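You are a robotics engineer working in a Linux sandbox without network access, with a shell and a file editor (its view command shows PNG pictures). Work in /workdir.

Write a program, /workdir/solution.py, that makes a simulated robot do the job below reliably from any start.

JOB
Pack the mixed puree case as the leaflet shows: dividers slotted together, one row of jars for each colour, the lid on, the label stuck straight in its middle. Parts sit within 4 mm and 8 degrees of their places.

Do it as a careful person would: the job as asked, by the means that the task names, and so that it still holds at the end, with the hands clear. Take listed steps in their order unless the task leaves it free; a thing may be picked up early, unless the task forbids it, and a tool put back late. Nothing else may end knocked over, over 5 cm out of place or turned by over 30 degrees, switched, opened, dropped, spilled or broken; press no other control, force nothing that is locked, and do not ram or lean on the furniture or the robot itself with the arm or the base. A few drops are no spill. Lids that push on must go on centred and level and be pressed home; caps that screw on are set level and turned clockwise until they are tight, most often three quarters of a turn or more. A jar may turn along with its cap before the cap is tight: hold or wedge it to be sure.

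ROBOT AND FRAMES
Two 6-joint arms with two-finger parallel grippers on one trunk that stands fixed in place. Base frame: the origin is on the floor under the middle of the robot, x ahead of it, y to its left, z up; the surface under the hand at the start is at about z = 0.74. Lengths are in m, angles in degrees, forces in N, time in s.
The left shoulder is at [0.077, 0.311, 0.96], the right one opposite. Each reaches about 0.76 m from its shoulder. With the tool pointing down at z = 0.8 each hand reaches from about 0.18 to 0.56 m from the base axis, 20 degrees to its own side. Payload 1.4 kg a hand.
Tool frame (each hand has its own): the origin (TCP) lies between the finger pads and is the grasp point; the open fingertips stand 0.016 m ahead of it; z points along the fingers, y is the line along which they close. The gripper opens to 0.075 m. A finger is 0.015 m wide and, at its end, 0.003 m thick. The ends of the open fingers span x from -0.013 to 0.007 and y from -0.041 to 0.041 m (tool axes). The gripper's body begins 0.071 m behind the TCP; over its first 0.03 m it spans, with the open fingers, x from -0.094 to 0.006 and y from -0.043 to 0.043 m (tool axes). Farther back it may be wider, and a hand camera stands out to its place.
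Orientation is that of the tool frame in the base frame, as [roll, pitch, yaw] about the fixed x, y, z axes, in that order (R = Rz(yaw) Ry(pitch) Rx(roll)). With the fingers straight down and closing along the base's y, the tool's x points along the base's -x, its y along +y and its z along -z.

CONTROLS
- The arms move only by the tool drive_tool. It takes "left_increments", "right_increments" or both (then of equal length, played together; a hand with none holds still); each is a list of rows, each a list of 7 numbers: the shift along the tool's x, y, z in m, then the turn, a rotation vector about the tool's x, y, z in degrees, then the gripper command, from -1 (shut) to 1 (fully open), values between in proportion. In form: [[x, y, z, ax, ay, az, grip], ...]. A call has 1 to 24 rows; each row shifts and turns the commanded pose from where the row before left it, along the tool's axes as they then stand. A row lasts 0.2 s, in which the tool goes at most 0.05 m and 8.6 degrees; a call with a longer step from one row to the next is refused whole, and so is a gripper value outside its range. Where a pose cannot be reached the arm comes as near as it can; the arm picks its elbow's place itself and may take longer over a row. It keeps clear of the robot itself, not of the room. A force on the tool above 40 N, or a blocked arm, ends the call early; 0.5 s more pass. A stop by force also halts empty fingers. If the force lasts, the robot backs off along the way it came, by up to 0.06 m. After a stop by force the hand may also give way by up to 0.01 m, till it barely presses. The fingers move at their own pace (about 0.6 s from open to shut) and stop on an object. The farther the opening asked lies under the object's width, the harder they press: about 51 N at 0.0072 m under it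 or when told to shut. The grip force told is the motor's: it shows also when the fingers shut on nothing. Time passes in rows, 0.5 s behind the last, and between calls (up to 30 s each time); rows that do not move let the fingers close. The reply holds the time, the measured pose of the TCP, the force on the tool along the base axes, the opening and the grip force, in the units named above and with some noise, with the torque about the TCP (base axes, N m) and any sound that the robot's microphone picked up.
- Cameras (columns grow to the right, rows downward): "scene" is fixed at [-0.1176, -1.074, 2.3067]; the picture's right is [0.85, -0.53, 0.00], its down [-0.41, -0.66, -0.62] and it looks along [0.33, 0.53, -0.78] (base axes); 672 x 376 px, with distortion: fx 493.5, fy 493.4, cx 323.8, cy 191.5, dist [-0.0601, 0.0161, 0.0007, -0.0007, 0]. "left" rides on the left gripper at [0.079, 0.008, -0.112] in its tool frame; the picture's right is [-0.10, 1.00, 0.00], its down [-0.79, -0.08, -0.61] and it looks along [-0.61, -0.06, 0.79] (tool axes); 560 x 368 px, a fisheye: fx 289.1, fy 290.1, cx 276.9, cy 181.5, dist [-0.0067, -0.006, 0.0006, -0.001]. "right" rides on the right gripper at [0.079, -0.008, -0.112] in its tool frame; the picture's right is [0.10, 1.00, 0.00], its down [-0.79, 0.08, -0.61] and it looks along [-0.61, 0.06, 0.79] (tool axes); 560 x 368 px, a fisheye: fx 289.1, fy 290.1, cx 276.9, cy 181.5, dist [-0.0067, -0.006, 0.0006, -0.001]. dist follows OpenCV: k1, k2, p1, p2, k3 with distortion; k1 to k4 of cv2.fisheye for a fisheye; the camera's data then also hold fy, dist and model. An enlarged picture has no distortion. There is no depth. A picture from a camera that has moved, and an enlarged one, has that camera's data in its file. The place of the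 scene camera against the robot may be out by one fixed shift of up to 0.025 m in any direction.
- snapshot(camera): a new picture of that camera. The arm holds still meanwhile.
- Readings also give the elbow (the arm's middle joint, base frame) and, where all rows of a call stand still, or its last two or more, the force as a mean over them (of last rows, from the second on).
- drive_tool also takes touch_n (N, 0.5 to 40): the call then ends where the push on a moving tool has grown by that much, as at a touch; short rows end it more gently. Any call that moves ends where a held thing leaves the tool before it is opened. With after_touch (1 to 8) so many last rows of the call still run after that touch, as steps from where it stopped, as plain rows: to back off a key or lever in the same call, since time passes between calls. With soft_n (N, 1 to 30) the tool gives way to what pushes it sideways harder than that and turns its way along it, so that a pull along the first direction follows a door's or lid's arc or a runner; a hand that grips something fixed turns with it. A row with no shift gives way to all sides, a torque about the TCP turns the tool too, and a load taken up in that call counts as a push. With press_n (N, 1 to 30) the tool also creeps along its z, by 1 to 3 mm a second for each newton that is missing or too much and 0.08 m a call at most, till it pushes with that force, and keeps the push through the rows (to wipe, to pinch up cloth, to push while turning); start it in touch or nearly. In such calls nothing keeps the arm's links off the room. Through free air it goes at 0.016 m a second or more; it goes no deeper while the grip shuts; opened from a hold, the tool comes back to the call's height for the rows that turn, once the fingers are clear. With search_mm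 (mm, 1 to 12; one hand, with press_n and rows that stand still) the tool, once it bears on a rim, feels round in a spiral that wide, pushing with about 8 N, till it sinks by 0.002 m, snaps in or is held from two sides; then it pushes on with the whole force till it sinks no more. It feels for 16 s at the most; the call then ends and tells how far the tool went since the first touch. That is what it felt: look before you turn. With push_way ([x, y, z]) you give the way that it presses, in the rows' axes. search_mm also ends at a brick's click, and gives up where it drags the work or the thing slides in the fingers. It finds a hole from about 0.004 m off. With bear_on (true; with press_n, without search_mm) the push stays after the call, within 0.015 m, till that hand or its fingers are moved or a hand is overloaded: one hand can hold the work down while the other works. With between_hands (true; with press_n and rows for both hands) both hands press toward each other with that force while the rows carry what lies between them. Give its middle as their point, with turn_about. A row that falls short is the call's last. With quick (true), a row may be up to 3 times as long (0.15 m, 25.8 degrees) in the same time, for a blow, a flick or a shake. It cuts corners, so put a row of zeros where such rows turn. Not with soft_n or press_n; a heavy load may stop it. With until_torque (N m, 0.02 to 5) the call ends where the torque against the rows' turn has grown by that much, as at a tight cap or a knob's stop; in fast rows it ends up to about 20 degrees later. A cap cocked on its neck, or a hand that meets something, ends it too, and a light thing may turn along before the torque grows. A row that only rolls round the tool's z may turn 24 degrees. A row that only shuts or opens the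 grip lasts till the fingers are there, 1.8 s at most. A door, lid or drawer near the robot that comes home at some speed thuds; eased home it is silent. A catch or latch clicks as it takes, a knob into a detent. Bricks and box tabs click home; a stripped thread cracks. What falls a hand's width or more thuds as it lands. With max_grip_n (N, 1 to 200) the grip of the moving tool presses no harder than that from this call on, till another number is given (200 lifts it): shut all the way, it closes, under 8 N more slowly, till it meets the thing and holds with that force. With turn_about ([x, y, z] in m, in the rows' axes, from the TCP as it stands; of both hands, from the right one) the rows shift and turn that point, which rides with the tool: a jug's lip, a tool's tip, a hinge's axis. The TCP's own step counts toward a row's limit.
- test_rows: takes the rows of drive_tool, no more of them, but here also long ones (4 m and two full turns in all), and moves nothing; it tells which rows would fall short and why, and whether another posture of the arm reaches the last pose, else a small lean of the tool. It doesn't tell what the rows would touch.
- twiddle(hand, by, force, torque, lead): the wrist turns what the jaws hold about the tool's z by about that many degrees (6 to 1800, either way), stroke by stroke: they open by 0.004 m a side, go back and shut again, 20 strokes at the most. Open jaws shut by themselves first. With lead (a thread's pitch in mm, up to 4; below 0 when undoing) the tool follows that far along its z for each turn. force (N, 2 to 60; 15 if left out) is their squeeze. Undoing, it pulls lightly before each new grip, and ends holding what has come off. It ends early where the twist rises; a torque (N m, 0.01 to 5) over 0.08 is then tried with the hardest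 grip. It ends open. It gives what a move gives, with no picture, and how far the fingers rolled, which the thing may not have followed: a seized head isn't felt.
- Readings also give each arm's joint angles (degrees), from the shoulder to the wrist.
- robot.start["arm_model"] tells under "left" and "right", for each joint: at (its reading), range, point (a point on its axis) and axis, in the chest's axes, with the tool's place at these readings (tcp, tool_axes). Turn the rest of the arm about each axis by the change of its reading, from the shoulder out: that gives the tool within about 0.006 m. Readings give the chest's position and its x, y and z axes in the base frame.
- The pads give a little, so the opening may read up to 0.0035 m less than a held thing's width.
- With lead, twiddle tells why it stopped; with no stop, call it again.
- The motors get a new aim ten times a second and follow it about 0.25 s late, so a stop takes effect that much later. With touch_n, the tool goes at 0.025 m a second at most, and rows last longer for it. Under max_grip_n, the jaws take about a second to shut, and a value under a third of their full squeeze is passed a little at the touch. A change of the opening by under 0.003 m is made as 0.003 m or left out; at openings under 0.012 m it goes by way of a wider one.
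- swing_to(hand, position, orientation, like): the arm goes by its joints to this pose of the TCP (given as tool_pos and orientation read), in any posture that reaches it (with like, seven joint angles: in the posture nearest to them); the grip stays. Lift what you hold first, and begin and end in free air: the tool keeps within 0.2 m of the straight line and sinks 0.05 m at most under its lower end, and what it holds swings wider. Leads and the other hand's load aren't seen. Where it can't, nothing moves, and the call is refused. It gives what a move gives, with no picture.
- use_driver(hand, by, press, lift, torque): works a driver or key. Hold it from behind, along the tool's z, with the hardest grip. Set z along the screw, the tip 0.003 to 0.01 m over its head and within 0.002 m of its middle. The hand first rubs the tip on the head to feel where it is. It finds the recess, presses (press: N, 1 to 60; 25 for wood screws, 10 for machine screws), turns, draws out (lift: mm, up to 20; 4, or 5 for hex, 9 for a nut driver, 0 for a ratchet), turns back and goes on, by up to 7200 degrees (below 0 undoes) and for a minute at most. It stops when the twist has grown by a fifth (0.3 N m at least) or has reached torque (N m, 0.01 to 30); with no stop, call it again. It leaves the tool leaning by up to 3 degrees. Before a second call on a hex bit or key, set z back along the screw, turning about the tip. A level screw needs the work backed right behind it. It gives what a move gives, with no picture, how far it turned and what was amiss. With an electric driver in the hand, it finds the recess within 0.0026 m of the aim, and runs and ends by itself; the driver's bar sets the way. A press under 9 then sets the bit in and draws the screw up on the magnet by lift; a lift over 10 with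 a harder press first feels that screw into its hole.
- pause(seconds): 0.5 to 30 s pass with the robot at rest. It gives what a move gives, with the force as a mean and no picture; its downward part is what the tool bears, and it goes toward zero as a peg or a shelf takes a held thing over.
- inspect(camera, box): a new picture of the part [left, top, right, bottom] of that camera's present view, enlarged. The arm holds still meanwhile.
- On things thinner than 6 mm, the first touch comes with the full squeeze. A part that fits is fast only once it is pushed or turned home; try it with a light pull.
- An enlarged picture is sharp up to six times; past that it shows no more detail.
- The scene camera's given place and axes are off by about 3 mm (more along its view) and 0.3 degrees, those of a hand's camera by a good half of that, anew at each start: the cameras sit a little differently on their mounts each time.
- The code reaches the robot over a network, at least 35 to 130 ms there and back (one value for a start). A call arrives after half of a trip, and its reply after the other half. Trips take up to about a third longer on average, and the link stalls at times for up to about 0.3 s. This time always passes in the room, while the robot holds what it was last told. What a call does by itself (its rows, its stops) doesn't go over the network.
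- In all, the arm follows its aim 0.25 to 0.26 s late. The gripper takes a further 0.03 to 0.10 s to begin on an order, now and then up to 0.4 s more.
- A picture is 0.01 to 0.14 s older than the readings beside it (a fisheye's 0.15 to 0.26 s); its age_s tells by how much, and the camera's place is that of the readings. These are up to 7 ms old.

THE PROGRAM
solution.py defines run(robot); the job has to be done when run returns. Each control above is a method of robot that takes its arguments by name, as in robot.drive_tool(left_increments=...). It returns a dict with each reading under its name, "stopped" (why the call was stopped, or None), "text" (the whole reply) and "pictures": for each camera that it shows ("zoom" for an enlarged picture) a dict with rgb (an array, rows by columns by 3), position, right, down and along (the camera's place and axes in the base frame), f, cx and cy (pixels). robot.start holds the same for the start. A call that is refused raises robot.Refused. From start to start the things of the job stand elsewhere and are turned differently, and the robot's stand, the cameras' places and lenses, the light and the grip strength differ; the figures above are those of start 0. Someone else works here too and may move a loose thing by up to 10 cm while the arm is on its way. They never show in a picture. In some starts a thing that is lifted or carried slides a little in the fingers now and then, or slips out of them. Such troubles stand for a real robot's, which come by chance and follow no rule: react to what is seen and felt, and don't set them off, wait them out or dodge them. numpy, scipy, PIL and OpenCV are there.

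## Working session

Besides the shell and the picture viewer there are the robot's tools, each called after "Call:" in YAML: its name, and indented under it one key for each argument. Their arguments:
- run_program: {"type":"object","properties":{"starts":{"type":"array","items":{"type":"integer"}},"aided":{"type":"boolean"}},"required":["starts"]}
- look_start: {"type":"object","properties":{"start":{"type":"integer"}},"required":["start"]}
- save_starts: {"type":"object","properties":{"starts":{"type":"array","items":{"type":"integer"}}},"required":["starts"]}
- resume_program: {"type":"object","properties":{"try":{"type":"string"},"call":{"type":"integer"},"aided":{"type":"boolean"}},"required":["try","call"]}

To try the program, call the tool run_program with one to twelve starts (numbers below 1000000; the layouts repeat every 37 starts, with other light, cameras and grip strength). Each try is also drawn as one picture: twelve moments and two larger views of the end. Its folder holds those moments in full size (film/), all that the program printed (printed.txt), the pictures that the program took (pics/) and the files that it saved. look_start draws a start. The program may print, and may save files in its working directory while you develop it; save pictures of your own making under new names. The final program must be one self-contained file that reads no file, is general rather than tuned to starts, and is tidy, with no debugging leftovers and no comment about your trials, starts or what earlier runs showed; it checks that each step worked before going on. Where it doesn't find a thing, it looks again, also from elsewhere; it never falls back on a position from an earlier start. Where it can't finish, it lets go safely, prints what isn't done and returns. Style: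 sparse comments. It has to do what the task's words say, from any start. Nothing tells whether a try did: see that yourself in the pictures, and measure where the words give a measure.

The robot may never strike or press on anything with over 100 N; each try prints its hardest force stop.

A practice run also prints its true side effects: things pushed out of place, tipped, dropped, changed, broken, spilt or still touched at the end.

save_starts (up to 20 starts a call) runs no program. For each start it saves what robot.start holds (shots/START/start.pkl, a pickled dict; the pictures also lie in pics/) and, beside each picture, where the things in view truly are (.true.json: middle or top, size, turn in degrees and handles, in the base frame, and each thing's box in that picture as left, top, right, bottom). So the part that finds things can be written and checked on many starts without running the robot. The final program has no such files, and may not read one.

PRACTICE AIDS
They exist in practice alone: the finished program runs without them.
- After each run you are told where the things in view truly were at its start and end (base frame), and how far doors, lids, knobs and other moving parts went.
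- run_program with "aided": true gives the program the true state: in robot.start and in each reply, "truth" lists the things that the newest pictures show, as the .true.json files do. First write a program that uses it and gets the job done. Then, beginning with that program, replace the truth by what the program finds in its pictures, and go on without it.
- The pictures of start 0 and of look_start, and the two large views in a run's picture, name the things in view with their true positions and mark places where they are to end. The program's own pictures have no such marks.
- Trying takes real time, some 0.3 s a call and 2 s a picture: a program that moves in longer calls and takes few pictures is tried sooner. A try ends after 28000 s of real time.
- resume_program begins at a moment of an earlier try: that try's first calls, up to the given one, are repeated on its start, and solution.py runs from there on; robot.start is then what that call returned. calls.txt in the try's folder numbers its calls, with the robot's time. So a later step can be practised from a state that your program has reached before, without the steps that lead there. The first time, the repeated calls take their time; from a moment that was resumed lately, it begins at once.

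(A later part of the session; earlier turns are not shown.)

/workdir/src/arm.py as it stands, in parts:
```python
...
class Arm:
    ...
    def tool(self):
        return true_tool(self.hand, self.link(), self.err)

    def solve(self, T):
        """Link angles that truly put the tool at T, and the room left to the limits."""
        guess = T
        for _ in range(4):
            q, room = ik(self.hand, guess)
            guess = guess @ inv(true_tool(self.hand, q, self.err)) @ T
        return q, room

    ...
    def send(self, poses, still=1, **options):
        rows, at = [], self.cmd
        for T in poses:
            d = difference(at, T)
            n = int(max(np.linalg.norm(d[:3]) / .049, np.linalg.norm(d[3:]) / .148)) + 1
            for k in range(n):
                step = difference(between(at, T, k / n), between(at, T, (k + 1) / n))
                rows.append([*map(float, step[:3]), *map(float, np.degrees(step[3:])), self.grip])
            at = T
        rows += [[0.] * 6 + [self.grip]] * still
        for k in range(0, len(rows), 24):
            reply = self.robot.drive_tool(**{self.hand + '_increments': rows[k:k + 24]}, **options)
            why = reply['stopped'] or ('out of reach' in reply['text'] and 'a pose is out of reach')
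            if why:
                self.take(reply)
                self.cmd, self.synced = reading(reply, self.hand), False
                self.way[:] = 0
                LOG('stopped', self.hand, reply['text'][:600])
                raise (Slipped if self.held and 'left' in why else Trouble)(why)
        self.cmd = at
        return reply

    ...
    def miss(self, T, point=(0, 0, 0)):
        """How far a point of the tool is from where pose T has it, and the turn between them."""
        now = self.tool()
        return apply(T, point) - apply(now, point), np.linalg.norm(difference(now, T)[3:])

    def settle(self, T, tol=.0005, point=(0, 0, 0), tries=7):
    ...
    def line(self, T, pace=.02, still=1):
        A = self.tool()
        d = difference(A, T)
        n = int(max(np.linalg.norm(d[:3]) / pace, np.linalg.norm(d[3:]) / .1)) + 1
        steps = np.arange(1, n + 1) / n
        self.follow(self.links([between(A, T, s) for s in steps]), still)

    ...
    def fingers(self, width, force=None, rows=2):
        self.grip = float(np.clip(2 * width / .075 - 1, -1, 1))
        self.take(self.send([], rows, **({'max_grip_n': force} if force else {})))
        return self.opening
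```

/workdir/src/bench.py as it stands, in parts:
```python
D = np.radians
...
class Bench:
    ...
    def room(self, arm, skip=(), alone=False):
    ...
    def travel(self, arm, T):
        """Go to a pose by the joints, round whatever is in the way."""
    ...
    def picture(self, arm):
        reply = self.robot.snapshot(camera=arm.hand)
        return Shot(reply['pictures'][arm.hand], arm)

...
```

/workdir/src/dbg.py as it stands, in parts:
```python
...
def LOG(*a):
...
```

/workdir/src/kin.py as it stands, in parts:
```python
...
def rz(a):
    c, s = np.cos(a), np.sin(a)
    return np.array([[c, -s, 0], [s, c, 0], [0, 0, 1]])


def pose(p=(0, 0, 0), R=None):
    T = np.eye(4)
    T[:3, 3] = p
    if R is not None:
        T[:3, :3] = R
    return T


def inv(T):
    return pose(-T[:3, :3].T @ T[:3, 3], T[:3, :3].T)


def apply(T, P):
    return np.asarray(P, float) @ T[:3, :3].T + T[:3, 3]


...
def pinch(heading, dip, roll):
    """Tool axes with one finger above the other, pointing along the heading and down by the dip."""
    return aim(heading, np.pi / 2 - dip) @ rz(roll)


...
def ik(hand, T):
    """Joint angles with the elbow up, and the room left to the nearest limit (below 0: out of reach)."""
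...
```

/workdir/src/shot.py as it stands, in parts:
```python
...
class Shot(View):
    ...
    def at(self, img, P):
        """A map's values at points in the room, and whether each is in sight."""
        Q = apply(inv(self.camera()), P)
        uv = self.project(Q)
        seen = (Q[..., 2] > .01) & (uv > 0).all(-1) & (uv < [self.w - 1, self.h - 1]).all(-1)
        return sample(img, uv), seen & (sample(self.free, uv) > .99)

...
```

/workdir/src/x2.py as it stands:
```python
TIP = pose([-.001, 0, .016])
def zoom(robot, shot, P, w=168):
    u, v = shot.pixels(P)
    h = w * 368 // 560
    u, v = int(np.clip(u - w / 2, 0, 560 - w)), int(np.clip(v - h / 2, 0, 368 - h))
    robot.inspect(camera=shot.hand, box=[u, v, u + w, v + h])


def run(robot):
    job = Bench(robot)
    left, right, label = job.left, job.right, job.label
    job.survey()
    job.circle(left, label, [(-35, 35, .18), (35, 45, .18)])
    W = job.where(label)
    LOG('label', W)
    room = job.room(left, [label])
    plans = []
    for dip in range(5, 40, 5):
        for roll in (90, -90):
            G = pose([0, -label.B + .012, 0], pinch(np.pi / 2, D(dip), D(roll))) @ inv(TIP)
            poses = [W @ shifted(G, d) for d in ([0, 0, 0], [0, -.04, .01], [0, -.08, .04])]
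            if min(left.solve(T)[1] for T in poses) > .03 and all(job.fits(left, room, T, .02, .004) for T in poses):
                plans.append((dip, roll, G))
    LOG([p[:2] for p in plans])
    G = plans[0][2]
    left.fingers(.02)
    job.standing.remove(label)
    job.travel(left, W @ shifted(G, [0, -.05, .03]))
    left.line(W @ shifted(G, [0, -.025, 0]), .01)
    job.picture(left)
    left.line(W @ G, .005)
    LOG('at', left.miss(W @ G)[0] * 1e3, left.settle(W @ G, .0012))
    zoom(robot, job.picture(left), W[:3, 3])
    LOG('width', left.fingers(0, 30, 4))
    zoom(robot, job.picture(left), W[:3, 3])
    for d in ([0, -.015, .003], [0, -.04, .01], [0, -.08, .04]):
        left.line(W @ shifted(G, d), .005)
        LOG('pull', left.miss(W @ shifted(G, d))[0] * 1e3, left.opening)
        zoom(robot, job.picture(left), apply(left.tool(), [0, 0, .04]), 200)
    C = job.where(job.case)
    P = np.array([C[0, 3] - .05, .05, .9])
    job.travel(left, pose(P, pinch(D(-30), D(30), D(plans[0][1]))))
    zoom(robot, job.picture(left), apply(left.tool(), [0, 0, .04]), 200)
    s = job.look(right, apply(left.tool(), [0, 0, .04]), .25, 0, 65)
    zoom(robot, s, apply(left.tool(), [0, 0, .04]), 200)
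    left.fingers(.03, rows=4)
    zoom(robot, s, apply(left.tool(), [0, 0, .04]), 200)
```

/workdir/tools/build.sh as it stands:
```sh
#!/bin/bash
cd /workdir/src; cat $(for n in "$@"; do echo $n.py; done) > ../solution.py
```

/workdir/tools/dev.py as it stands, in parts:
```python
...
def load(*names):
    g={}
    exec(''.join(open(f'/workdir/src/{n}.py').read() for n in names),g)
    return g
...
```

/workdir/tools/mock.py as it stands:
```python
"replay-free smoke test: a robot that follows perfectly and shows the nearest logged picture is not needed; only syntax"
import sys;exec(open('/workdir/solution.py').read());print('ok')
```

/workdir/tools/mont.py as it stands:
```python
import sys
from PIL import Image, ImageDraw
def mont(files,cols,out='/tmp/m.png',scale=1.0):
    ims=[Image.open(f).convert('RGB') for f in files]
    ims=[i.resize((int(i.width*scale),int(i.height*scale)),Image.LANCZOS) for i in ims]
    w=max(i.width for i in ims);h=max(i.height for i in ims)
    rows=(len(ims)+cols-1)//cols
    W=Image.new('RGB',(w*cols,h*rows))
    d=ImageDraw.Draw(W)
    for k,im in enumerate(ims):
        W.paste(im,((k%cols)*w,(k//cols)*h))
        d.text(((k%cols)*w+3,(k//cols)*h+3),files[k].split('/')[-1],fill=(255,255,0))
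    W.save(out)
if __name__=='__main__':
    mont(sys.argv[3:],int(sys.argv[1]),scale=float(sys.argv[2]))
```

View /tmp/m.png

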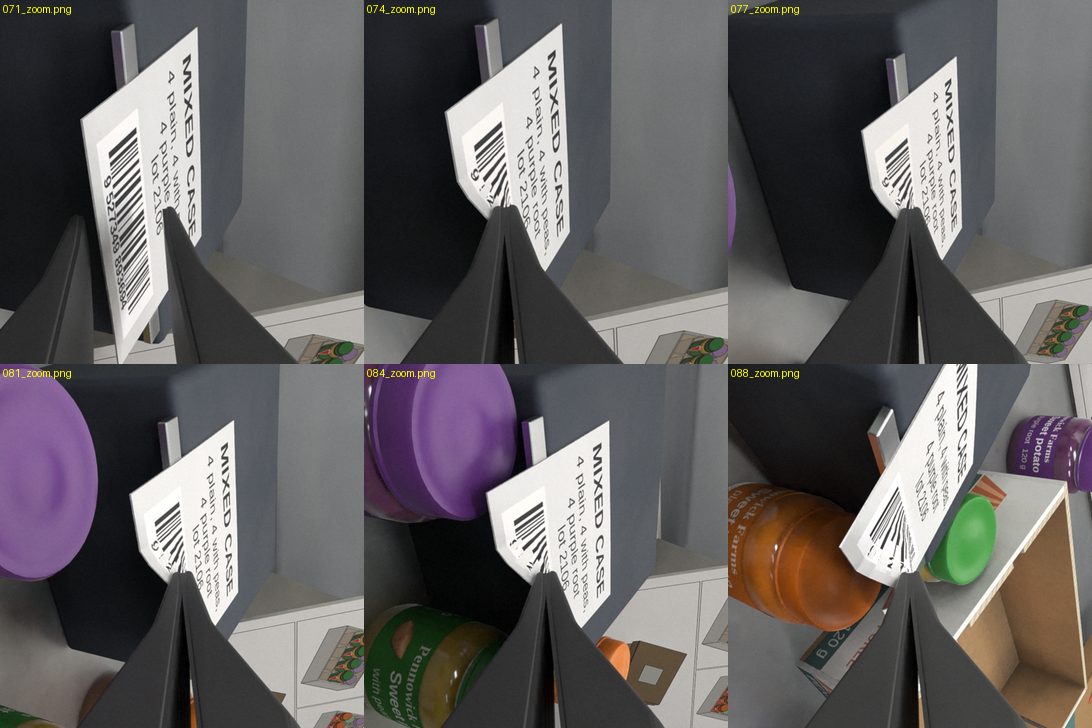

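```bash
cd /workdir
python3 - <<'EOF'
s=open('/workdir/src/x2.py').read()
i=s.index("    zoom(robot, job.picture(left), W[:3, 3])\n    LOG('width'")
s=s[:i]+'''    LOG('width', left.fingers(0, 30, 4))
    dip0, roll = plans[0][:2]
    for y, z, dip in ((-.022, .007, 30), (-.013, .014, 35), (-.004, .022, 40), (.006, .032, 45), (.016, .042, 45), (.026, .052, 45), (.036, .062, 45), (.04, .075, 45), (.03, .1, 40)):
        T = W @ pose([0, y, z], pinch(np.pi / 2, D(dip), D(roll))) @ inv(TIP)
        left.line(T, .003)
        r = robot.pause(seconds=.5)
        LOG('peel', y, z, left.solve(T)[1], left.miss(T, TIP[:3, 3])[0] * 1e3, left.opening, r['left_wrist_force'])
        zoom(robot, job.picture(left), apply(left.tool(), [0, 0, .04]), 230)
        if np.linalg.norm(left.miss(T, TIP[:3, 3])[0]) > .02:
            break
'''
open('/workdir/src/x2.py','w').write(s)
EOF
tools/build.sh kin view track shot arm world find models room bench x2 dbg && python3 tools/mock.py
```

```text
ok
```

Call:
run_program:
  starts: [0]
  aided: true

```text
start 0: the program ran to its end; ended at 125 s after 65 calls; force stops 0; side effects: case label is still touched; picture: runs/017_start0/film.png
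truly, at the start (base frame, m): puree case middle [0.484, -0.066, 0.777], turned -89.0 degrees; long divider strip middle [0.332, -0.307, 0.772], turned -94.0 degrees; long divider strip middle [0.362, -0.308, 0.772], turned -94.0 degrees; short divider strip middle [0.391, -0.31, 0.773], turned -94.0 degrees; short divider strip middle [0.421, -0.312, 0.773], turned -94.0 degrees; short divider strip middle [0.451, -0.314, 0.773], turned -94.0 degrees; puree jar middle [0.385, 0.372, 0.774], turned 77.0 degrees; puree jar middle [0.639, 0.192, 0.774], turned -55.0 degrees; puree jar middle [0.348, 0.119, 0.774], turned -125.0 degrees; puree jar middle [0.454, 0.104, 0.774], turned -73.0 degrees; puree jar middle [0.472, 0.402, 0.774], turned -42.0 degrees; puree jar middle [0.552, 0.262, 0.774], turned 167.0 degrees; puree jar middle [0.44, 0.272, 0.774], turned 44.0 degrees; puree jar middle [0.544, 0.172, 0.774], turned -94.0 degrees; puree jar middle [0.581, 0.363, 0.774], turned 158.0 degrees; puree jar middle [0.357, 0.259, 0.774], turned 7.0 degrees
truly, at the end (base frame, m): puree case middle [0.484, -0.066, 0.777], turned -89.0 degrees; long divider strip middle [0.332, -0.307, 0.772], turned -94.0 degrees; long divider strip middle [0.362, -0.308, 0.772], turned -94.0 degrees; short divider strip middle [0.391, -0.31, 0.773], turned -94.0 degrees; short divider strip middle [0.421, -0.312, 0.773], turned -94.0 degrees; short divider strip middle [0.451, -0.314, 0.773], turned -94.0 degrees; puree jar middle [0.385, 0.372, 0.774], turned 77.0 degrees; puree jar middle [0.639, 0.192, 0.774], turned -55.0 degrees; puree jar middle [0.348, 0.119, 0.774], turned -125.0 degrees; puree jar middle [0.454, 0.104, 0.774], turned -73.0 degrees; puree jar middle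 [0.472, 0.402, 0.774], turned -42.0 degrees; puree jar middle [0.552, 0.262, 0.774], turned 167.0 degrees; puree jar middle [0.44, 0.272, 0.774], turned 44.0 degrees; puree jar middle [0.544, 0.172, 0.774], turned -94.0 degrees; puree jar middle [0.581, 0.363, 0.774], turned 158.0 degrees; puree jar middle [0.357, 0.259, 0.774], turned 7.0 degrees
```

```bash
cd /workdir && grep -v "check" runs/017_start0/log.txt | tail -12 | cut -c1-220; python3 tools/mont.py 4 .5 runs/017_start0/pics/*zoom.png
```

```text
#4 spot right case n122/122 odd0.8 d[ 0.8 -0.1 -1.4] [ 1.5  0.4 -1.2] 0.763 (0.4660 -0.0680 0.7400|[ 0.  0. 95.])
#9 spot right rack n209/234 odd1.0 d[-5.   2.3 -1. ] [ 0.8  0.1 -1.2] 0.5081 (0.3910 -0.3140 0.7400|[  0.   0. -92.])
#10 spot right lid n191/191 odd0.7 d[-4.3  0.1  2.6] [-0.3  0.  -0.1] 0.5346 (0.6160 -0.4100 0.7965|[ 0.  0. 80.])
#17 spot left label n92/92 odd1.4 d[ 1.6 -4.6  3.8] [ 1.4 -0.5  2.9] 0.5736 (0.6880 0.3130 0.8150|[  0.   0. -96.])
#20 label (0.6852 0.3089 0.8146|[  0.    0.  -92.4])
#20 [(30, 90), (30, -90), (35, 90), (35, -90)]
#21 at [0.2 0.2 0.5] True
#21 width 0.0001
#21 peel -0.022 0.007 0.4889 [ 2.4 -0.6  0.8] 0.0001 [-7.7, 0.4, 0.3]
#22 peel -0.013 0.014 0.4894 [ 9.7 -1.9  5.9] 0.0001 [-20.5, -0.9, 10.2]
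#23 peel -0.004 0.022 0.4897 [16.2 -2.  11.5] 0.0001 [-23.7, -1.6, 8.9]
```

View /tmp/m.png

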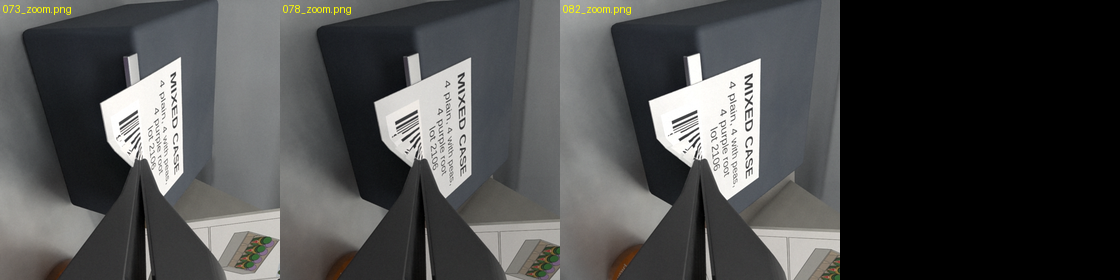

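```bash
cd /workdir && python3 - <<'EOF'
s=open('/workdir/src/x2.py').read()
i=s.index("    room = job.room(left, [label])")
s=s[:i]+'''    at = lambda y, z, dip: W @ pose([0, y, z], pinch(np.pi / 2, D(dip), D(90))) @ inv(TIP)
    left.fingers(.03)
    job.standing.remove(label)
    job.travel(left, at(-.07, .04, 30))
    left.line(at(-.05, .012, 30), .01)
    left.line(at(-.028, .008, 30), .005)
    LOG('at', left.miss(at(-.028, .008, 30))[0] * 1e3, left.settle(at(-.028, .008, 30), .0012))
    zoom(robot, job.picture(left), apply(left.tool(), [0, 0, .04]), 230)
    LOG('width', left.fingers(0, 30, 4))
    zoom(robot, job.picture(left), apply(left.tool(), [0, 0, .04]), 230)
    for y, z, dip in ((-.027, .016, 35), (-.025, .025, 40), (-.022, .035, 45), (-.019, .045, 45), (-.016, .055, 45), (-.013, .065, 45), (-.01, .08, 45), (-.01, .1, 45)):
        T = at(y, z, dip)
        left.line(T, .003)
        r = robot.pause(seconds=.5)
        LOG('peel', y, z, left.solve(T)[1], left.miss(T, TIP[:3, 3])[0] * 1e3, left.opening, r['left_wrist_force'])
        zoom(robot, job.picture(left), apply(left.tool(), [0, 0, .04]), 230)
        if np.linalg.norm(left.miss(T, TIP[:3, 3])[0]) > .05:
            break
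'''
open('/workdir/src/x2.py','w').write(s)
EOF
tools/build.sh kin view track shot arm world find models room bench x2 dbg && python3 tools/mock.py
```

```text
ok
```

Call:
run_program:
  starts: [0]
  aided: true

```text
start 0: the program ran to its end; ended at 141 s after 88 calls; force stops 0; side effects: none; picture: runs/018_start0/film.png
truly, at the start (base frame, m): puree case middle [0.484, -0.066, 0.777], turned -89.0 degrees; long divider strip middle [0.332, -0.307, 0.772], turned -94.0 degrees; long divider strip middle [0.362, -0.308, 0.772], turned -94.0 degrees; short divider strip middle [0.391, -0.31, 0.773], turned -94.0 degrees; short divider strip middle [0.421, -0.312, 0.773], turned -94.0 degrees; short divider strip middle [0.451, -0.314, 0.773], turned -94.0 degrees; puree jar middle [0.385, 0.372, 0.774], turned 77.0 degrees; puree jar middle [0.639, 0.192, 0.774], turned -55.0 degrees; puree jar middle [0.348, 0.119, 0.774], turned -125.0 degrees; puree jar middle [0.454, 0.104, 0.774], turned -73.0 degrees; puree jar middle [0.472, 0.402, 0.774], turned -42.0 degrees; puree jar middle [0.552, 0.262, 0.774], turned 167.0 degrees; puree jar middle [0.44, 0.272, 0.774], turned 44.0 degrees; puree jar middle [0.544, 0.172, 0.774], turned -94.0 degrees; puree jar middle [0.581, 0.363, 0.774], turned 158.0 degrees; puree jar middle [0.357, 0.259, 0.774], turned 7.0 degrees
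truly, at the end (base frame, m): puree case middle [0.484, -0.066, 0.777], turned -89.0 degrees; long divider strip middle [0.332, -0.307, 0.772], turned -94.0 degrees; long divider strip middle [0.362, -0.308, 0.772], turned -94.0 degrees; short divider strip middle [0.391, -0.31, 0.773], turned -94.0 degrees; short divider strip middle [0.421, -0.312, 0.773], turned -94.0 degrees; short divider strip middle [0.451, -0.314, 0.773], turned -94.0 degrees; puree jar middle [0.385, 0.372, 0.774], turned 77.0 degrees; puree jar middle [0.639, 0.192, 0.774], turned -55.0 degrees; puree jar middle [0.348, 0.119, 0.774], turned -125.0 degrees; puree jar middle [0.454, 0.104, 0.774], turned -73.0 degrees; puree jar middle [0.472, 0.402, 0.774], turned -42.0 degrees; puree jar middle [0.552, 0.262, 0.774], turned 167.0 degrees; puree jar middle [0.44, 0.272, 0.774], turned 44.0 degrees; puree jar middle [0.544, 0.172, 0.774], turned -94.0 degrees; puree jar middle [0.581, 0.363, 0.774], turned 158.0 degrees; puree jar middle [0.357, 0.259, 0.774], turned 7.0 degrees
```

```bash
cd /workdir && grep -v "check" runs/018_start0/log.txt | tail -11 | cut -c1-220; python3 tools/mont.py 4 .5 runs/018_start0/pics/*zoom.png
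```

```text
#20 label (0.6848 0.3088 0.8154|[  0.    0.  -92.5])
#20 at [ 0.3 -0.   0. ] True
#21 width 0
#22 peel -0.027 0.016 0.4898 [0.4 0.9 3.6] 0 [-1.5, 0.6, -3.4]
#23 peel -0.025 0.025 0.4899 [-1.3 -0.5 -1.9] 0 [0.0, 0.2, -2.5]
#24 peel -0.022 0.035 0.49 [-0.3  0.3  0.2] 0 [-4.2, -1.1, -0.4]
#25 peel -0.019 0.045 0.49 [-1.8 -0.2 -2.4] 0 [-1.2, 0.2, -2.9]
#26 peel -0.016 0.055 0.4899 [-1.1  0.4  1.5] 0 [0.4, 0.0, -2.2]
#27 peel -0.013 0.065 0.4899 [-1.1  0.1 -2. ] 0 [0.4, 0.4, -2.7]
#28 peel -0.01 0.08 0.4898 [-1.4  0.1 -2.4] 0 [-0.7, 0.0, -2.5]
#29 peel -0.01 0.1 0.4898 [-0.4  0.   0.8] 0 [0.0, -0.1, -1.1]
```

View /tmp/m.png

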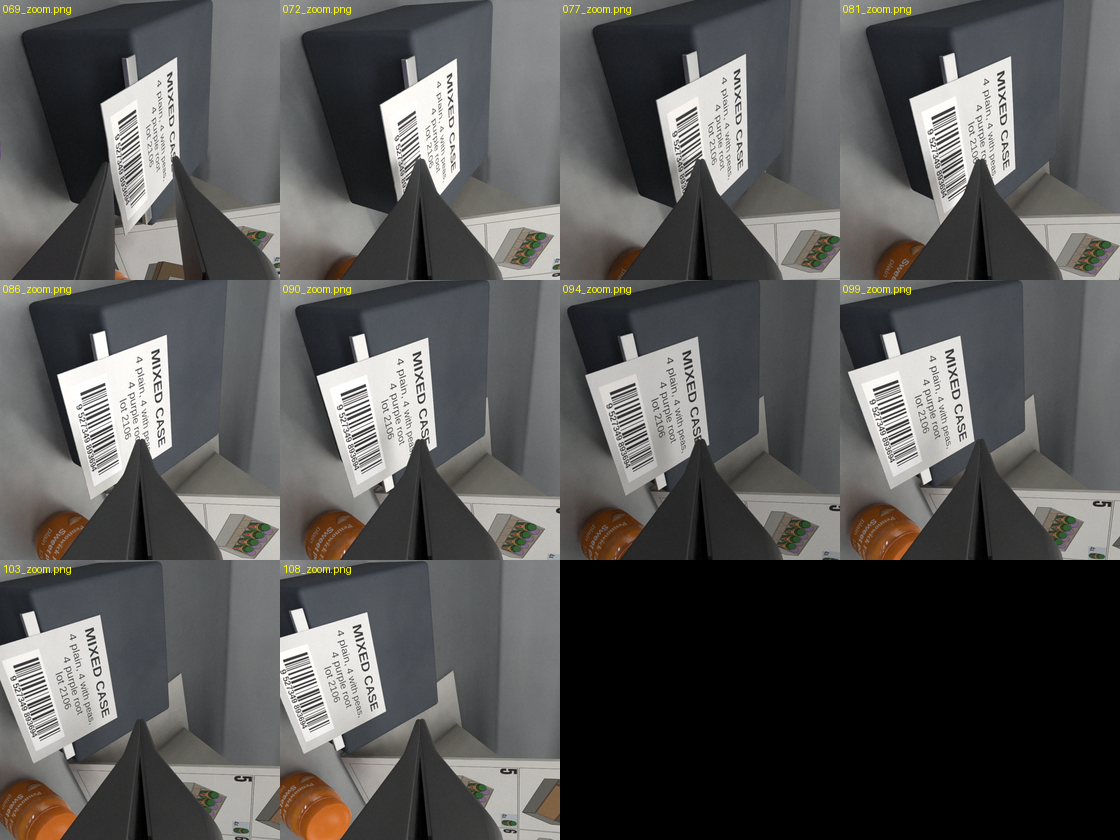

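```bash
cd /workdir && python3 - <<'EOF'
def sub(f,a,b):
    s=open(f).read();assert a in s,(f,a);open(f,'w').write(s.replace(a,b,1))
f='src/x2.py'
sub(f,"left.fingers(.03)","left.fingers(.016)")
sub(f,"""    left.line(at(-.05, .012, 30), .01)
    left.line(at(-.028, .008, 30), .005)
    LOG('at', left.miss(at(-.028, .008, 30))[0] * 1e3, left.settle(at(-.028, .008, 30), .0012))
""","""    left.line(at(-.05, .002, 30), .01)
    left.line(at(-.02, 0, 30), .005)
    zoom(robot, job.picture(left), apply(left.tool(), [0, 0, .04]), 230)
    left.line(at(-.021, .006, 30), .005)
    LOG('at', left.miss(at(-.021, .006, 30))[0] * 1e3, left.settle(at(-.021, .006, 30), .0012))
""")
sub(f,"((-.027, .016, 35), (-.025, .025, 40), (-.022, .035, 45), (-.019, .045, 45), (-.016, .055, 45), (-.013, .065, 45), (-.01, .08, 45), (-.01, .1, 45))",
"((-.02, .014, 35), (-.018, .023, 40), (-.015, .033, 45), (-.012, .043, 45), (-.009, .053, 45), (-.006, .063, 45), (-.004, .08, 45), (-.004, .1, 45))")
EOF
tools/build.sh kin view track shot arm world find models room bench x2 dbg && python3 tools/mock.py
```

```text
ok
```

Call:
run_program:
  starts: [0]
  aided: true

```text
start 0: the program ran to its end; ended at 149 s after 87 calls; force stops 0; side effects: case label is still touched; picture: runs/019_start0/film.png
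truly, at the start (base frame, m): puree case middle [0.484, -0.066, 0.777], turned -89.0 degrees; long divider strip middle [0.332, -0.307, 0.772], turned -94.0 degrees; long divider strip middle [0.362, -0.308, 0.772], turned -94.0 degrees; short divider strip middle [0.391, -0.31, 0.773], turned -94.0 degrees; short divider strip middle [0.421, -0.312, 0.773], turned -94.0 degrees; short divider strip middle [0.451, -0.314, 0.773], turned -94.0 degrees; puree jar middle [0.385, 0.372, 0.774], turned 77.0 degrees; puree jar middle [0.639, 0.192, 0.774], turned -55.0 degrees; puree jar middle [0.348, 0.119, 0.774], turned -125.0 degrees; puree jar middle [0.454, 0.104, 0.774], turned -73.0 degrees; puree jar middle [0.472, 0.402, 0.774], turned -42.0 degrees; puree jar middle [0.552, 0.262, 0.774], turned 167.0 degrees; puree jar middle [0.44, 0.272, 0.774], turned 44.0 degrees; puree jar middle [0.544, 0.172, 0.774], turned -94.0 degrees; puree jar middle [0.581, 0.363, 0.774], turned 158.0 degrees; puree jar middle [0.357, 0.259, 0.774], turned 7.0 degrees
truly, at the end (base frame, m): puree case middle [0.484, -0.066, 0.777], turned -89.0 degrees; long divider strip middle [0.332, -0.307, 0.772], turned -94.0 degrees; long divider strip middle [0.362, -0.308, 0.772], turned -94.0 degrees; short divider strip middle [0.391, -0.31, 0.773], turned -94.0 degrees; short divider strip middle [0.421, -0.312, 0.773], turned -94.0 degrees; short divider strip middle [0.451, -0.314, 0.773], turned -94.0 degrees; puree jar middle [0.385, 0.372, 0.774], turned 77.0 degrees; puree jar middle [0.639, 0.192, 0.774], turned -55.0 degrees; puree jar middle [0.348, 0.119, 0.774], turned -125.0 degrees; puree jar middle [0.454, 0.104, 0.774], turned -73.0 degrees; puree jar middle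 [0.472, 0.402, 0.774], turned -42.0 degrees; puree jar middle [0.552, 0.262, 0.774], turned 167.0 degrees; puree jar middle [0.44, 0.272, 0.774], turned 44.0 degrees; puree jar middle [0.544, 0.172, 0.774], turned -94.0 degrees; puree jar middle [0.581, 0.363, 0.774], turned 158.0 degrees; puree jar middle [0.357, 0.259, 0.774], turned 7.0 degrees
<run_path>.Trouble: stopped in row 19 (left hand): the arm was blocked; the commanded pose is now the measured one
```

```bash
cd /workdir && grep -v "check" runs/019_start0/log.txt | tail -11 | cut -c1-220; python3 tools/mont.py 4 .5 runs/019_start0/pics/*zoom.png
```

```text
    left.line(T, .003)
    ~~~~~~~~~^^^^^^^^^
  File "solution.py", line 505, in line
    self.follow(self.links([between(A, T, s) for s in steps]), still)
    ~~~~~~~~~~~^^^^^^^^^^^^^^^^^^^^^^^^^^^^^^^^^^^^^^^^^^^^^^^^^^^^^^
  File "solution.py", line 471, in follow
    reply = self.send(poses, still)
  File "solution.py", line 436, in send
    raise (Slipped if self.held and 'left' in why else Trouble)(why)
<run_path>.Trouble: stopped in row 19 (left hand): the arm was blocked; the commanded pose is now the measured one
```

View /tmp/m.png

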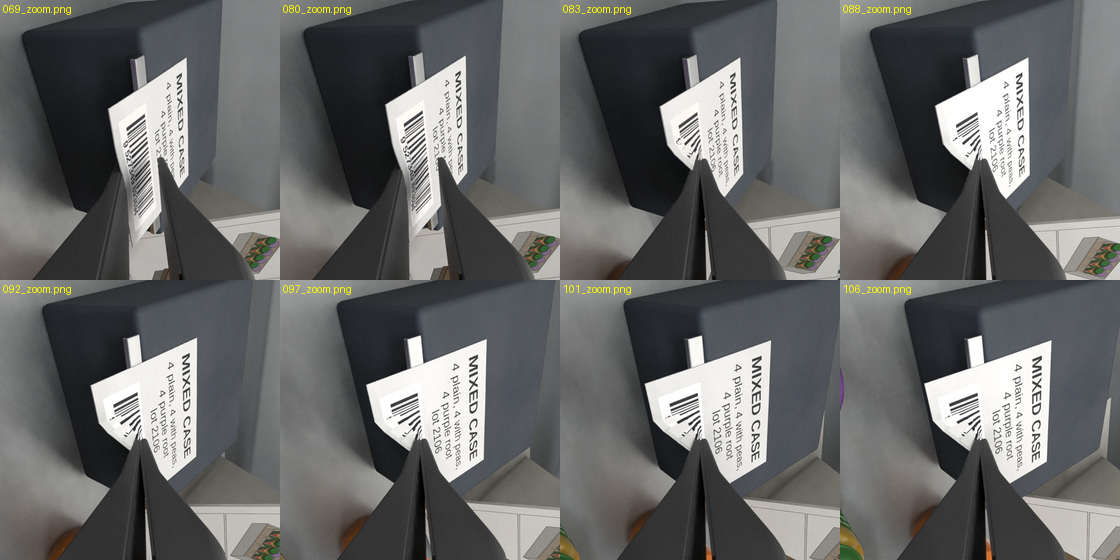

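```bash
cd /workdir && grep -E "^#.* (at|width|peel|stopped)" runs/019_start0/log.txt | cut -c1-420; python3 tools/mont.py 2 1 runs/019_start0/pics/080_zoom.png runs/019_start0/pics/106_zoom.png
```

```text
#21 at [ 1.  -0.1  6.7] False
#22 width 0.0001
#23 peel -0.02 0.014 0.4911 [ 0.7 -0.3  5.8] 0.0001 [1.9, -1.9, -4.8]
#24 peel -0.018 0.023 0.4916 [ 2.3 -0.6 11.9] 0.0001 [6.7, 0.3, -8.1]
#25 peel -0.015 0.033 0.492 [10.6  1.1 19.3] 0.0001 [5.6, 1.2, -12.1]
#26 peel -0.012 0.043 0.4919 [18.8  0.2 27.8] 0.0001 [3.7, 0.2, -14.7]
#27 peel -0.009 0.053 0.4918 [24.  -0.7 34.6] 0.0001 [3.5, 1.7, -16.4]
#28 stopped left clock: 149.0
```

View /tmp/m.png

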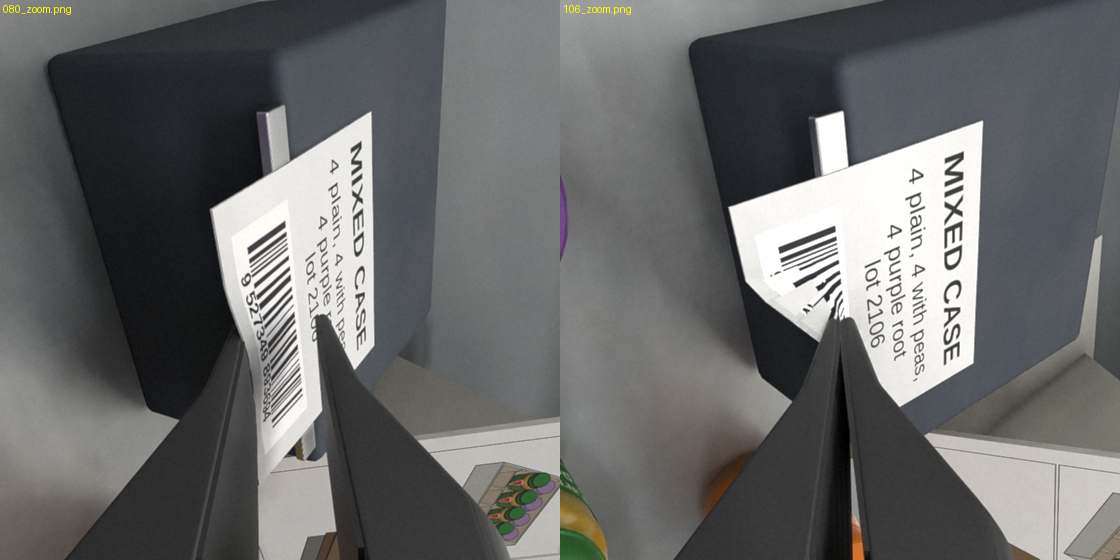

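```bash
cd /workdir && python3 - <<'EOF'
s=open('/workdir/src/x2.py').read()
i=s.index("    at = lambda")
s=s[:i]+'''    at = lambda x, y, z, dip, turn=0: W @ pose([x, y, z], pinch(np.pi / 2 + D(turn), D(dip), D(90))) @ inv(TIP)
    def go(*a, pic=True):
        T = at(*a)
        left.line(T, .003)
        r = robot.pause(seconds=.5)
        LOG('go', a, left.miss(T, TIP[:3, 3])[0] * 1e3, left.opening, r['left_wrist_force'])
        if pic:
            zoom(robot, job.picture(left), apply(W, [0, -.01, 0]), 230)
    left.fingers(0)
    job.standing.remove(label)
    job.travel(left, at(-.03, -.04, .04, 40))
    go(-.03, -.032, .006, 40, pic=False)
    go(-.03, -.032, -.005, 40)
    go(-.03, -.032, -.014, 40)
    go(-.03, -.04, .02, 40)
    left.fingers(.016)
    left.line(at(-.06, -.06, .02, 25, -35), .01)
    left.line(at(-.05, -.05, 0, 25, -35), .01)
    go(-.028, -.026, 0, 25, -35)
    LOG('width', left.fingers(0, 50, 4))
    for a in ((-.028, -.026, .008, 30), (-.026, -.024, .018, 38), (-.022, -.02, .03, 45), (-.018, -.015, .042, 45), (-.014, -.01, .055, 45), (-.01, -.006, .07, 45), (-.006, -.002, .09, 45)):
        go(*a, -35)
'''
open('/workdir/src/x2.py','w').write(s)
s=open('/workdir/src/arm.py').read()
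s=s.replace("LOG('stopped', self.hand, reply['text'][:600])","LOG('stopped', self.hand, why)")
open('/workdir/src/arm.py','w').write(s)
EOF
tools/build.sh kin view track shot arm world find models room bench x2 dbg && python3 tools/mock.py
```

```text
ok
```

Call:
run_program:
  starts: [0]
  aided: true

```text
start 0: the program ran to its end; ended at 140 s after 75 calls; force stops 0; side effects: case label is still touched; picture: runs/020_start0/film.png
truly, at the start (base frame, m): puree case middle [0.484, -0.066, 0.777], turned -89.0 degrees; long divider strip middle [0.332, -0.307, 0.772], turned -94.0 degrees; long divider strip middle [0.362, -0.308, 0.772], turned -94.0 degrees; short divider strip middle [0.391, -0.31, 0.773], turned -94.0 degrees; short divider strip middle [0.421, -0.312, 0.773], turned -94.0 degrees; short divider strip middle [0.451, -0.314, 0.773], turned -94.0 degrees; puree jar middle [0.385, 0.372, 0.774], turned 77.0 degrees; puree jar middle [0.639, 0.192, 0.774], turned -55.0 degrees; puree jar middle [0.348, 0.119, 0.774], turned -125.0 degrees; puree jar middle [0.454, 0.104, 0.774], turned -73.0 degrees; puree jar middle [0.472, 0.402, 0.774], turned -42.0 degrees; puree jar middle [0.552, 0.262, 0.774], turned 167.0 degrees; puree jar middle [0.44, 0.272, 0.774], turned 44.0 degrees; puree jar middle [0.544, 0.172, 0.774], turned -94.0 degrees; puree jar middle [0.581, 0.363, 0.774], turned 158.0 degrees; puree jar middle [0.357, 0.259, 0.774], turned 7.0 degrees
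truly, at the end (base frame, m): puree case middle [0.484, -0.066, 0.777], turned -89.0 degrees; long divider strip middle [0.332, -0.307, 0.772], turned -94.0 degrees; long divider strip middle [0.362, -0.308, 0.772], turned -94.0 degrees; short divider strip middle [0.391, -0.31, 0.773], turned -94.0 degrees; short divider strip middle [0.421, -0.312, 0.773], turned -94.0 degrees; short divider strip middle [0.451, -0.314, 0.773], turned -94.0 degrees; puree jar middle [0.385, 0.372, 0.774], turned 77.0 degrees; puree jar middle [0.639, 0.192, 0.774], turned -55.0 degrees; puree jar middle [0.348, 0.119, 0.774], turned -125.0 degrees; puree jar middle [0.454, 0.104, 0.774], turned -73.0 degrees; puree jar middle [0.472, 0.402, 0.774], turned -42.0 degrees; puree jar middle [0.552, 0.262, 0.774], turned 167.0 degrees; puree jar middle [0.44, 0.272, 0.774], turned 44.0 degrees; puree jar middle [0.544, 0.172, 0.774], turned -94.0 degrees; puree jar middle [0.581, 0.363, 0.774], turned 158.0 degrees; puree jar middle [0.357, 0.259, 0.774], turned 7.0 degrees
<run_path>.Trouble: a pose is out of reach
```

```bash
cd /workdir && grep -E "^#.* (go|width|peel|stopped)" runs/020_start0/log.txt | cut -c1-220; python3 tools/mont.py 4 .5 runs/020_start0/pics/*zoom.png
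```

```text
#20 go (-0.03, -0.032, 0.006, 40) [-0.4 -0.1 -1.3] 0 [-4.8, 0.4, 1.0]
#20 go (-0.03, -0.032, -0.005, 40) [-0.3 -0.3 -0.4] 0 [-0.8, -0.1, 1.7]
#21 go (-0.03, -0.032, -0.014, 40) [-2.  -0.1 -5.8] 0 [-6.0, -1.0, 4.0]
#22 go (-0.03, -0.04, 0.02, 40) [1.1 0.4 3.7] 0 [4.1, 0.4, -2.6]
#23 go (-0.028, -0.026, 0, 25, -35) [-0.2 -0.2 -0.7] 0.016 [-4.6, 1.1, 2.3]
#24 width 0
#24 go (-0.028, -0.026, 0.008, 30, -35) [-1.1  1.9 -0.9] 0 [-1.4, 0.5, -1.5]
```

View /tmp/m.png

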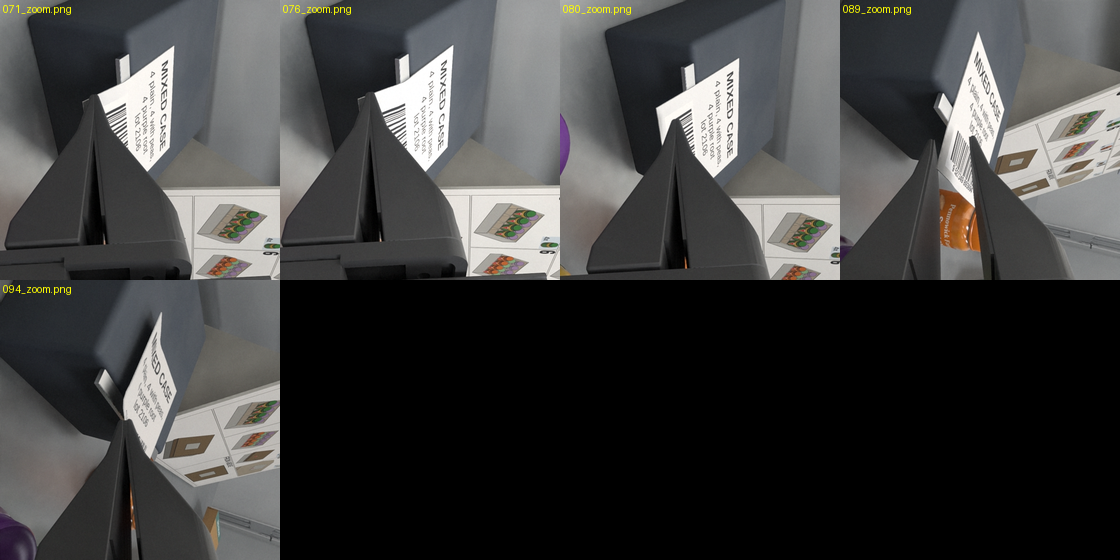

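```bash
cd /workdir && python3 tools/mont.py 2 1 runs/020_start0/pics/089_zoom.png runs/020_start0/pics/094_zoom.png
```

```text
(no output)
```

View /tmp/m.png

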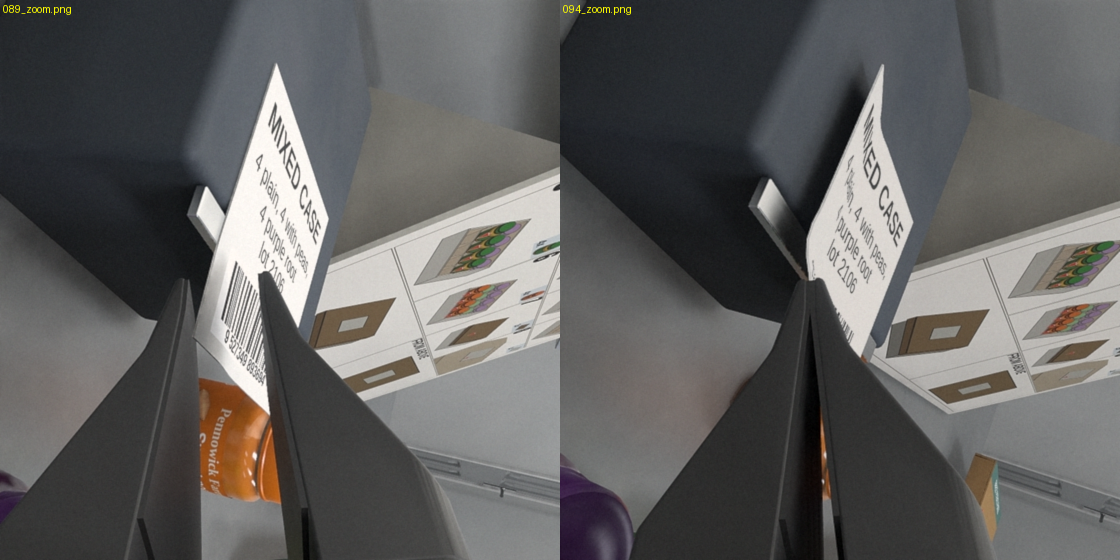

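```bash
cd /workdir && python3 - <<'EOF'
s=open('/workdir/src/x2.py').read()
i=s.index("    left.fingers(0)")
s=s[:i]+'''    left.fingers(.016)
    job.standing.remove(label)
    job.travel(left, at(-.06, -.06, .04, 25, -35))
    left.line(at(-.05, -.05, 0, 25, -35), .01)
    go(-.028, -.026, 0, 25, -35, pic=False)
    LOG('width', left.fingers(0, 50, 4))
    for a in ((-.028, -.026, .0, 25), (-.028, -.026, .008, 25), (-.027, -.025, .018, 25), (-.025, -.023, .03, 25), (-.023, -.021, .042, 25), (-.021, -.019, .055, 25), (-.021, -.019, .07, 25), (-.03, -.03, .09, 15)):
        go(*a, -35)
'''
s=s.replace("apply(W, [0, -.01, 0]), 230","apply(left.tool(), [0, 0, .05]), 260")
open('/workdir/src/x2.py','w').write(s)
EOF
tools/build.sh kin view track shot arm world find models room bench x2 dbg && python3 tools/mock.py
```

```text
ok
```

Call:
run_program:
  starts: [0]
  aided: true

```text
start 0: the program ran to its end; ended at 102 s after 47 calls; force stops 0; side effects: none; picture: runs/021_start0/film.png
truly, at the start (base frame, m): puree case middle [0.484, -0.066, 0.777], turned -89.0 degrees; long divider strip middle [0.332, -0.307, 0.772], turned -94.0 degrees; long divider strip middle [0.362, -0.308, 0.772], turned -94.0 degrees; short divider strip middle [0.391, -0.31, 0.773], turned -94.0 degrees; short divider strip middle [0.421, -0.312, 0.773], turned -94.0 degrees; short divider strip middle [0.451, -0.314, 0.773], turned -94.0 degrees; puree jar middle [0.385, 0.372, 0.774], turned 77.0 degrees; puree jar middle [0.639, 0.192, 0.774], turned -55.0 degrees; puree jar middle [0.348, 0.119, 0.774], turned -125.0 degrees; puree jar middle [0.454, 0.104, 0.774], turned -73.0 degrees; puree jar middle [0.472, 0.402, 0.774], turned -42.0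 degrees; puree jar middle [0.552, 0.262, 0.774], turned 167.0 degrees; puree jar middle [0.44, 0.272, 0.774], turned 44.0 degrees; puree jar middle [0.544, 0.172, 0.774], turned -94.0 degrees; puree jar middle [0.581, 0.363, 0.774], turned 158.0 degrees; puree jar middle [0.357, 0.259, 0.774], turned 7.0 degrees
truly, at the end (base frame, m): puree case middle [0.484, -0.066, 0.777], turned -89.0 degrees; long divider strip middle [0.332, -0.307, 0.772], turned -94.0 degrees; long divider strip middle [0.362, -0.308, 0.772], turned -94.0 degrees; short divider strip middle [0.391, -0.31, 0.773], turned -94.0 degrees; short divider strip middle [0.421, -0.312, 0.773], turned -94.0 degrees; short divider strip middle [0.451, -0.314, 0.773], turned -94.0 degrees; puree jar middle [0.385, 0.372, 0.774], turned 77.0 degrees; puree jar middle [0.639, 0.192, 0.774], turned -55.0 degrees; puree jar middle [0.348, 0.119, 0.774], turned -125.0 degrees; puree jar middle [0.454, 0.104, 0.774], turned -73.0 degrees; puree jar middle [0.472, 0.402, 0.774], turned -42.0 degrees; puree jar middle [0.552, 0.262, 0.774], turned 167.0 degrees; puree jar middle [0.44, 0.272, 0.774], turned 44.0 degrees; puree jar middle [0.544, 0.172, 0.774], turned -94.0 degrees; puree jar middle [0.581, 0.363, 0.774], turned 158.0 degrees; puree jar middle [0.357, 0.259, 0.774], turned 7.0 degrees
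<run_path>.Trouble: a pose is out of reach
```

```bash
cd /workdir && grep -E "^#.* (go|width|peel|stopped)" runs/021_start0/log.txt | cut -c1-220; python3 tools/mont.py 4 .5 runs/021_start0/pics/*zoom.png
```

```text
Traceback (most recent call last):
  File "/workdir/tools/mont.py", line 15, in <module>
    mont(sys.argv[3:],int(sys.argv[1]),scale=float(sys.argv[2]))
    ~~~~^^^^^^^^^^^^^^^^^^^^^^^^^^^^^^^^^^^^^^^^^^^^^^^^^^^^^^^^
  File "/workdir/tools/mont.py", line 4, in mont
    ims=[Image.open(f).convert('RGB') for f in files]
         ~~~~~~~~~~^^^
FileNotFoundError: [Errno 2] No such file or directory: 'runs/021_start0/pics/*zoom.png'
```

View /tmp/m.png

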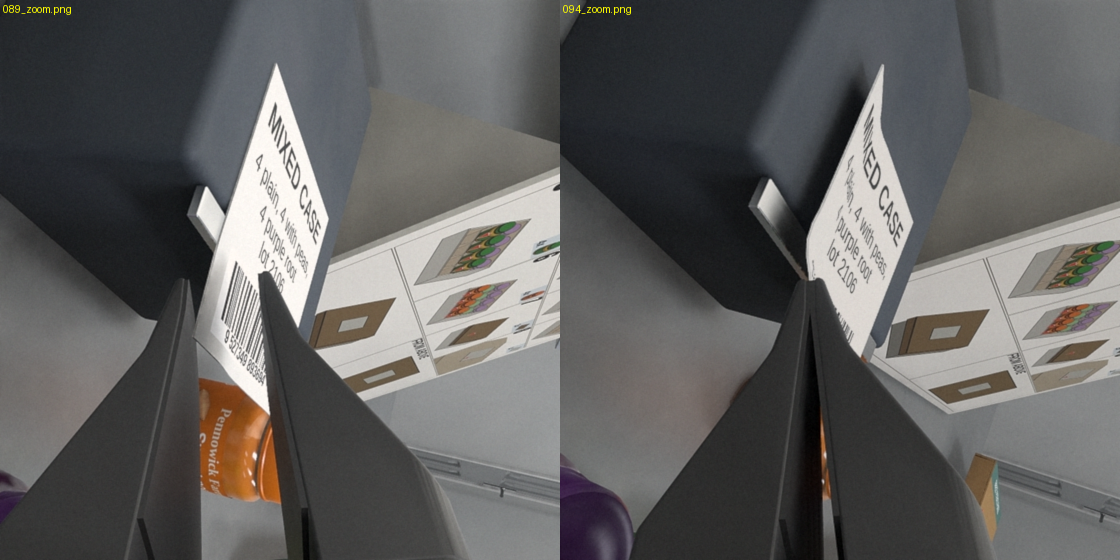

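```bash
cd /workdir && sed -i 's/, -35/, -15/g' src/x2.py && cd tools && python3 - <<'EOF'
from dev import *
g=load('kin');globals().update(g);D=np.radians
W=pose([.685,.309,.815],rz(D(-92.5)))
for turn in (0,-15,-25,-35):
    print(turn,[[round(ik('left',W@pose([-.025,-.025,z],pinch(np.pi/2+D(turn),D(dip),D(90)))@inv(pose([-.001,0,.016])))[1],2) for dip in (10,20,30,40)] for z in (0,.08)])
EOF
cd .. && tools/build.sh kin view track shot arm world find models room bench x2 dbg && python3 tools/mock.py
```

```text
0 [[np.float64(0.3), np.float64(0.47), np.float64(0.47), np.float64(0.46)], [np.float64(0.48), np.float64(0.47), np.float64(0.47), np.float64(0.46)]]
-15 [[np.float64(0.32), np.float64(0.34), np.float64(0.28), np.float64(0.23)], [np.float64(0.41), np.float64(0.34), np.float64(0.28), np.float64(0.23)]]
-25 [[np.float64(0.35), np.float64(0.23), np.float64(0.13), np.float64(0.06)], [np.float64(0.35), np.float64(0.23), np.float64(0.13), np.float64(0.06)]]
-35 [[np.float64(0.27), np.float64(0.09), np.float64(-0.04), np.float64(-0.13)], [np.float64(0.27), np.float64(0.09), np.float64(-0.04), np.float64(-0.13)]]
ok
```

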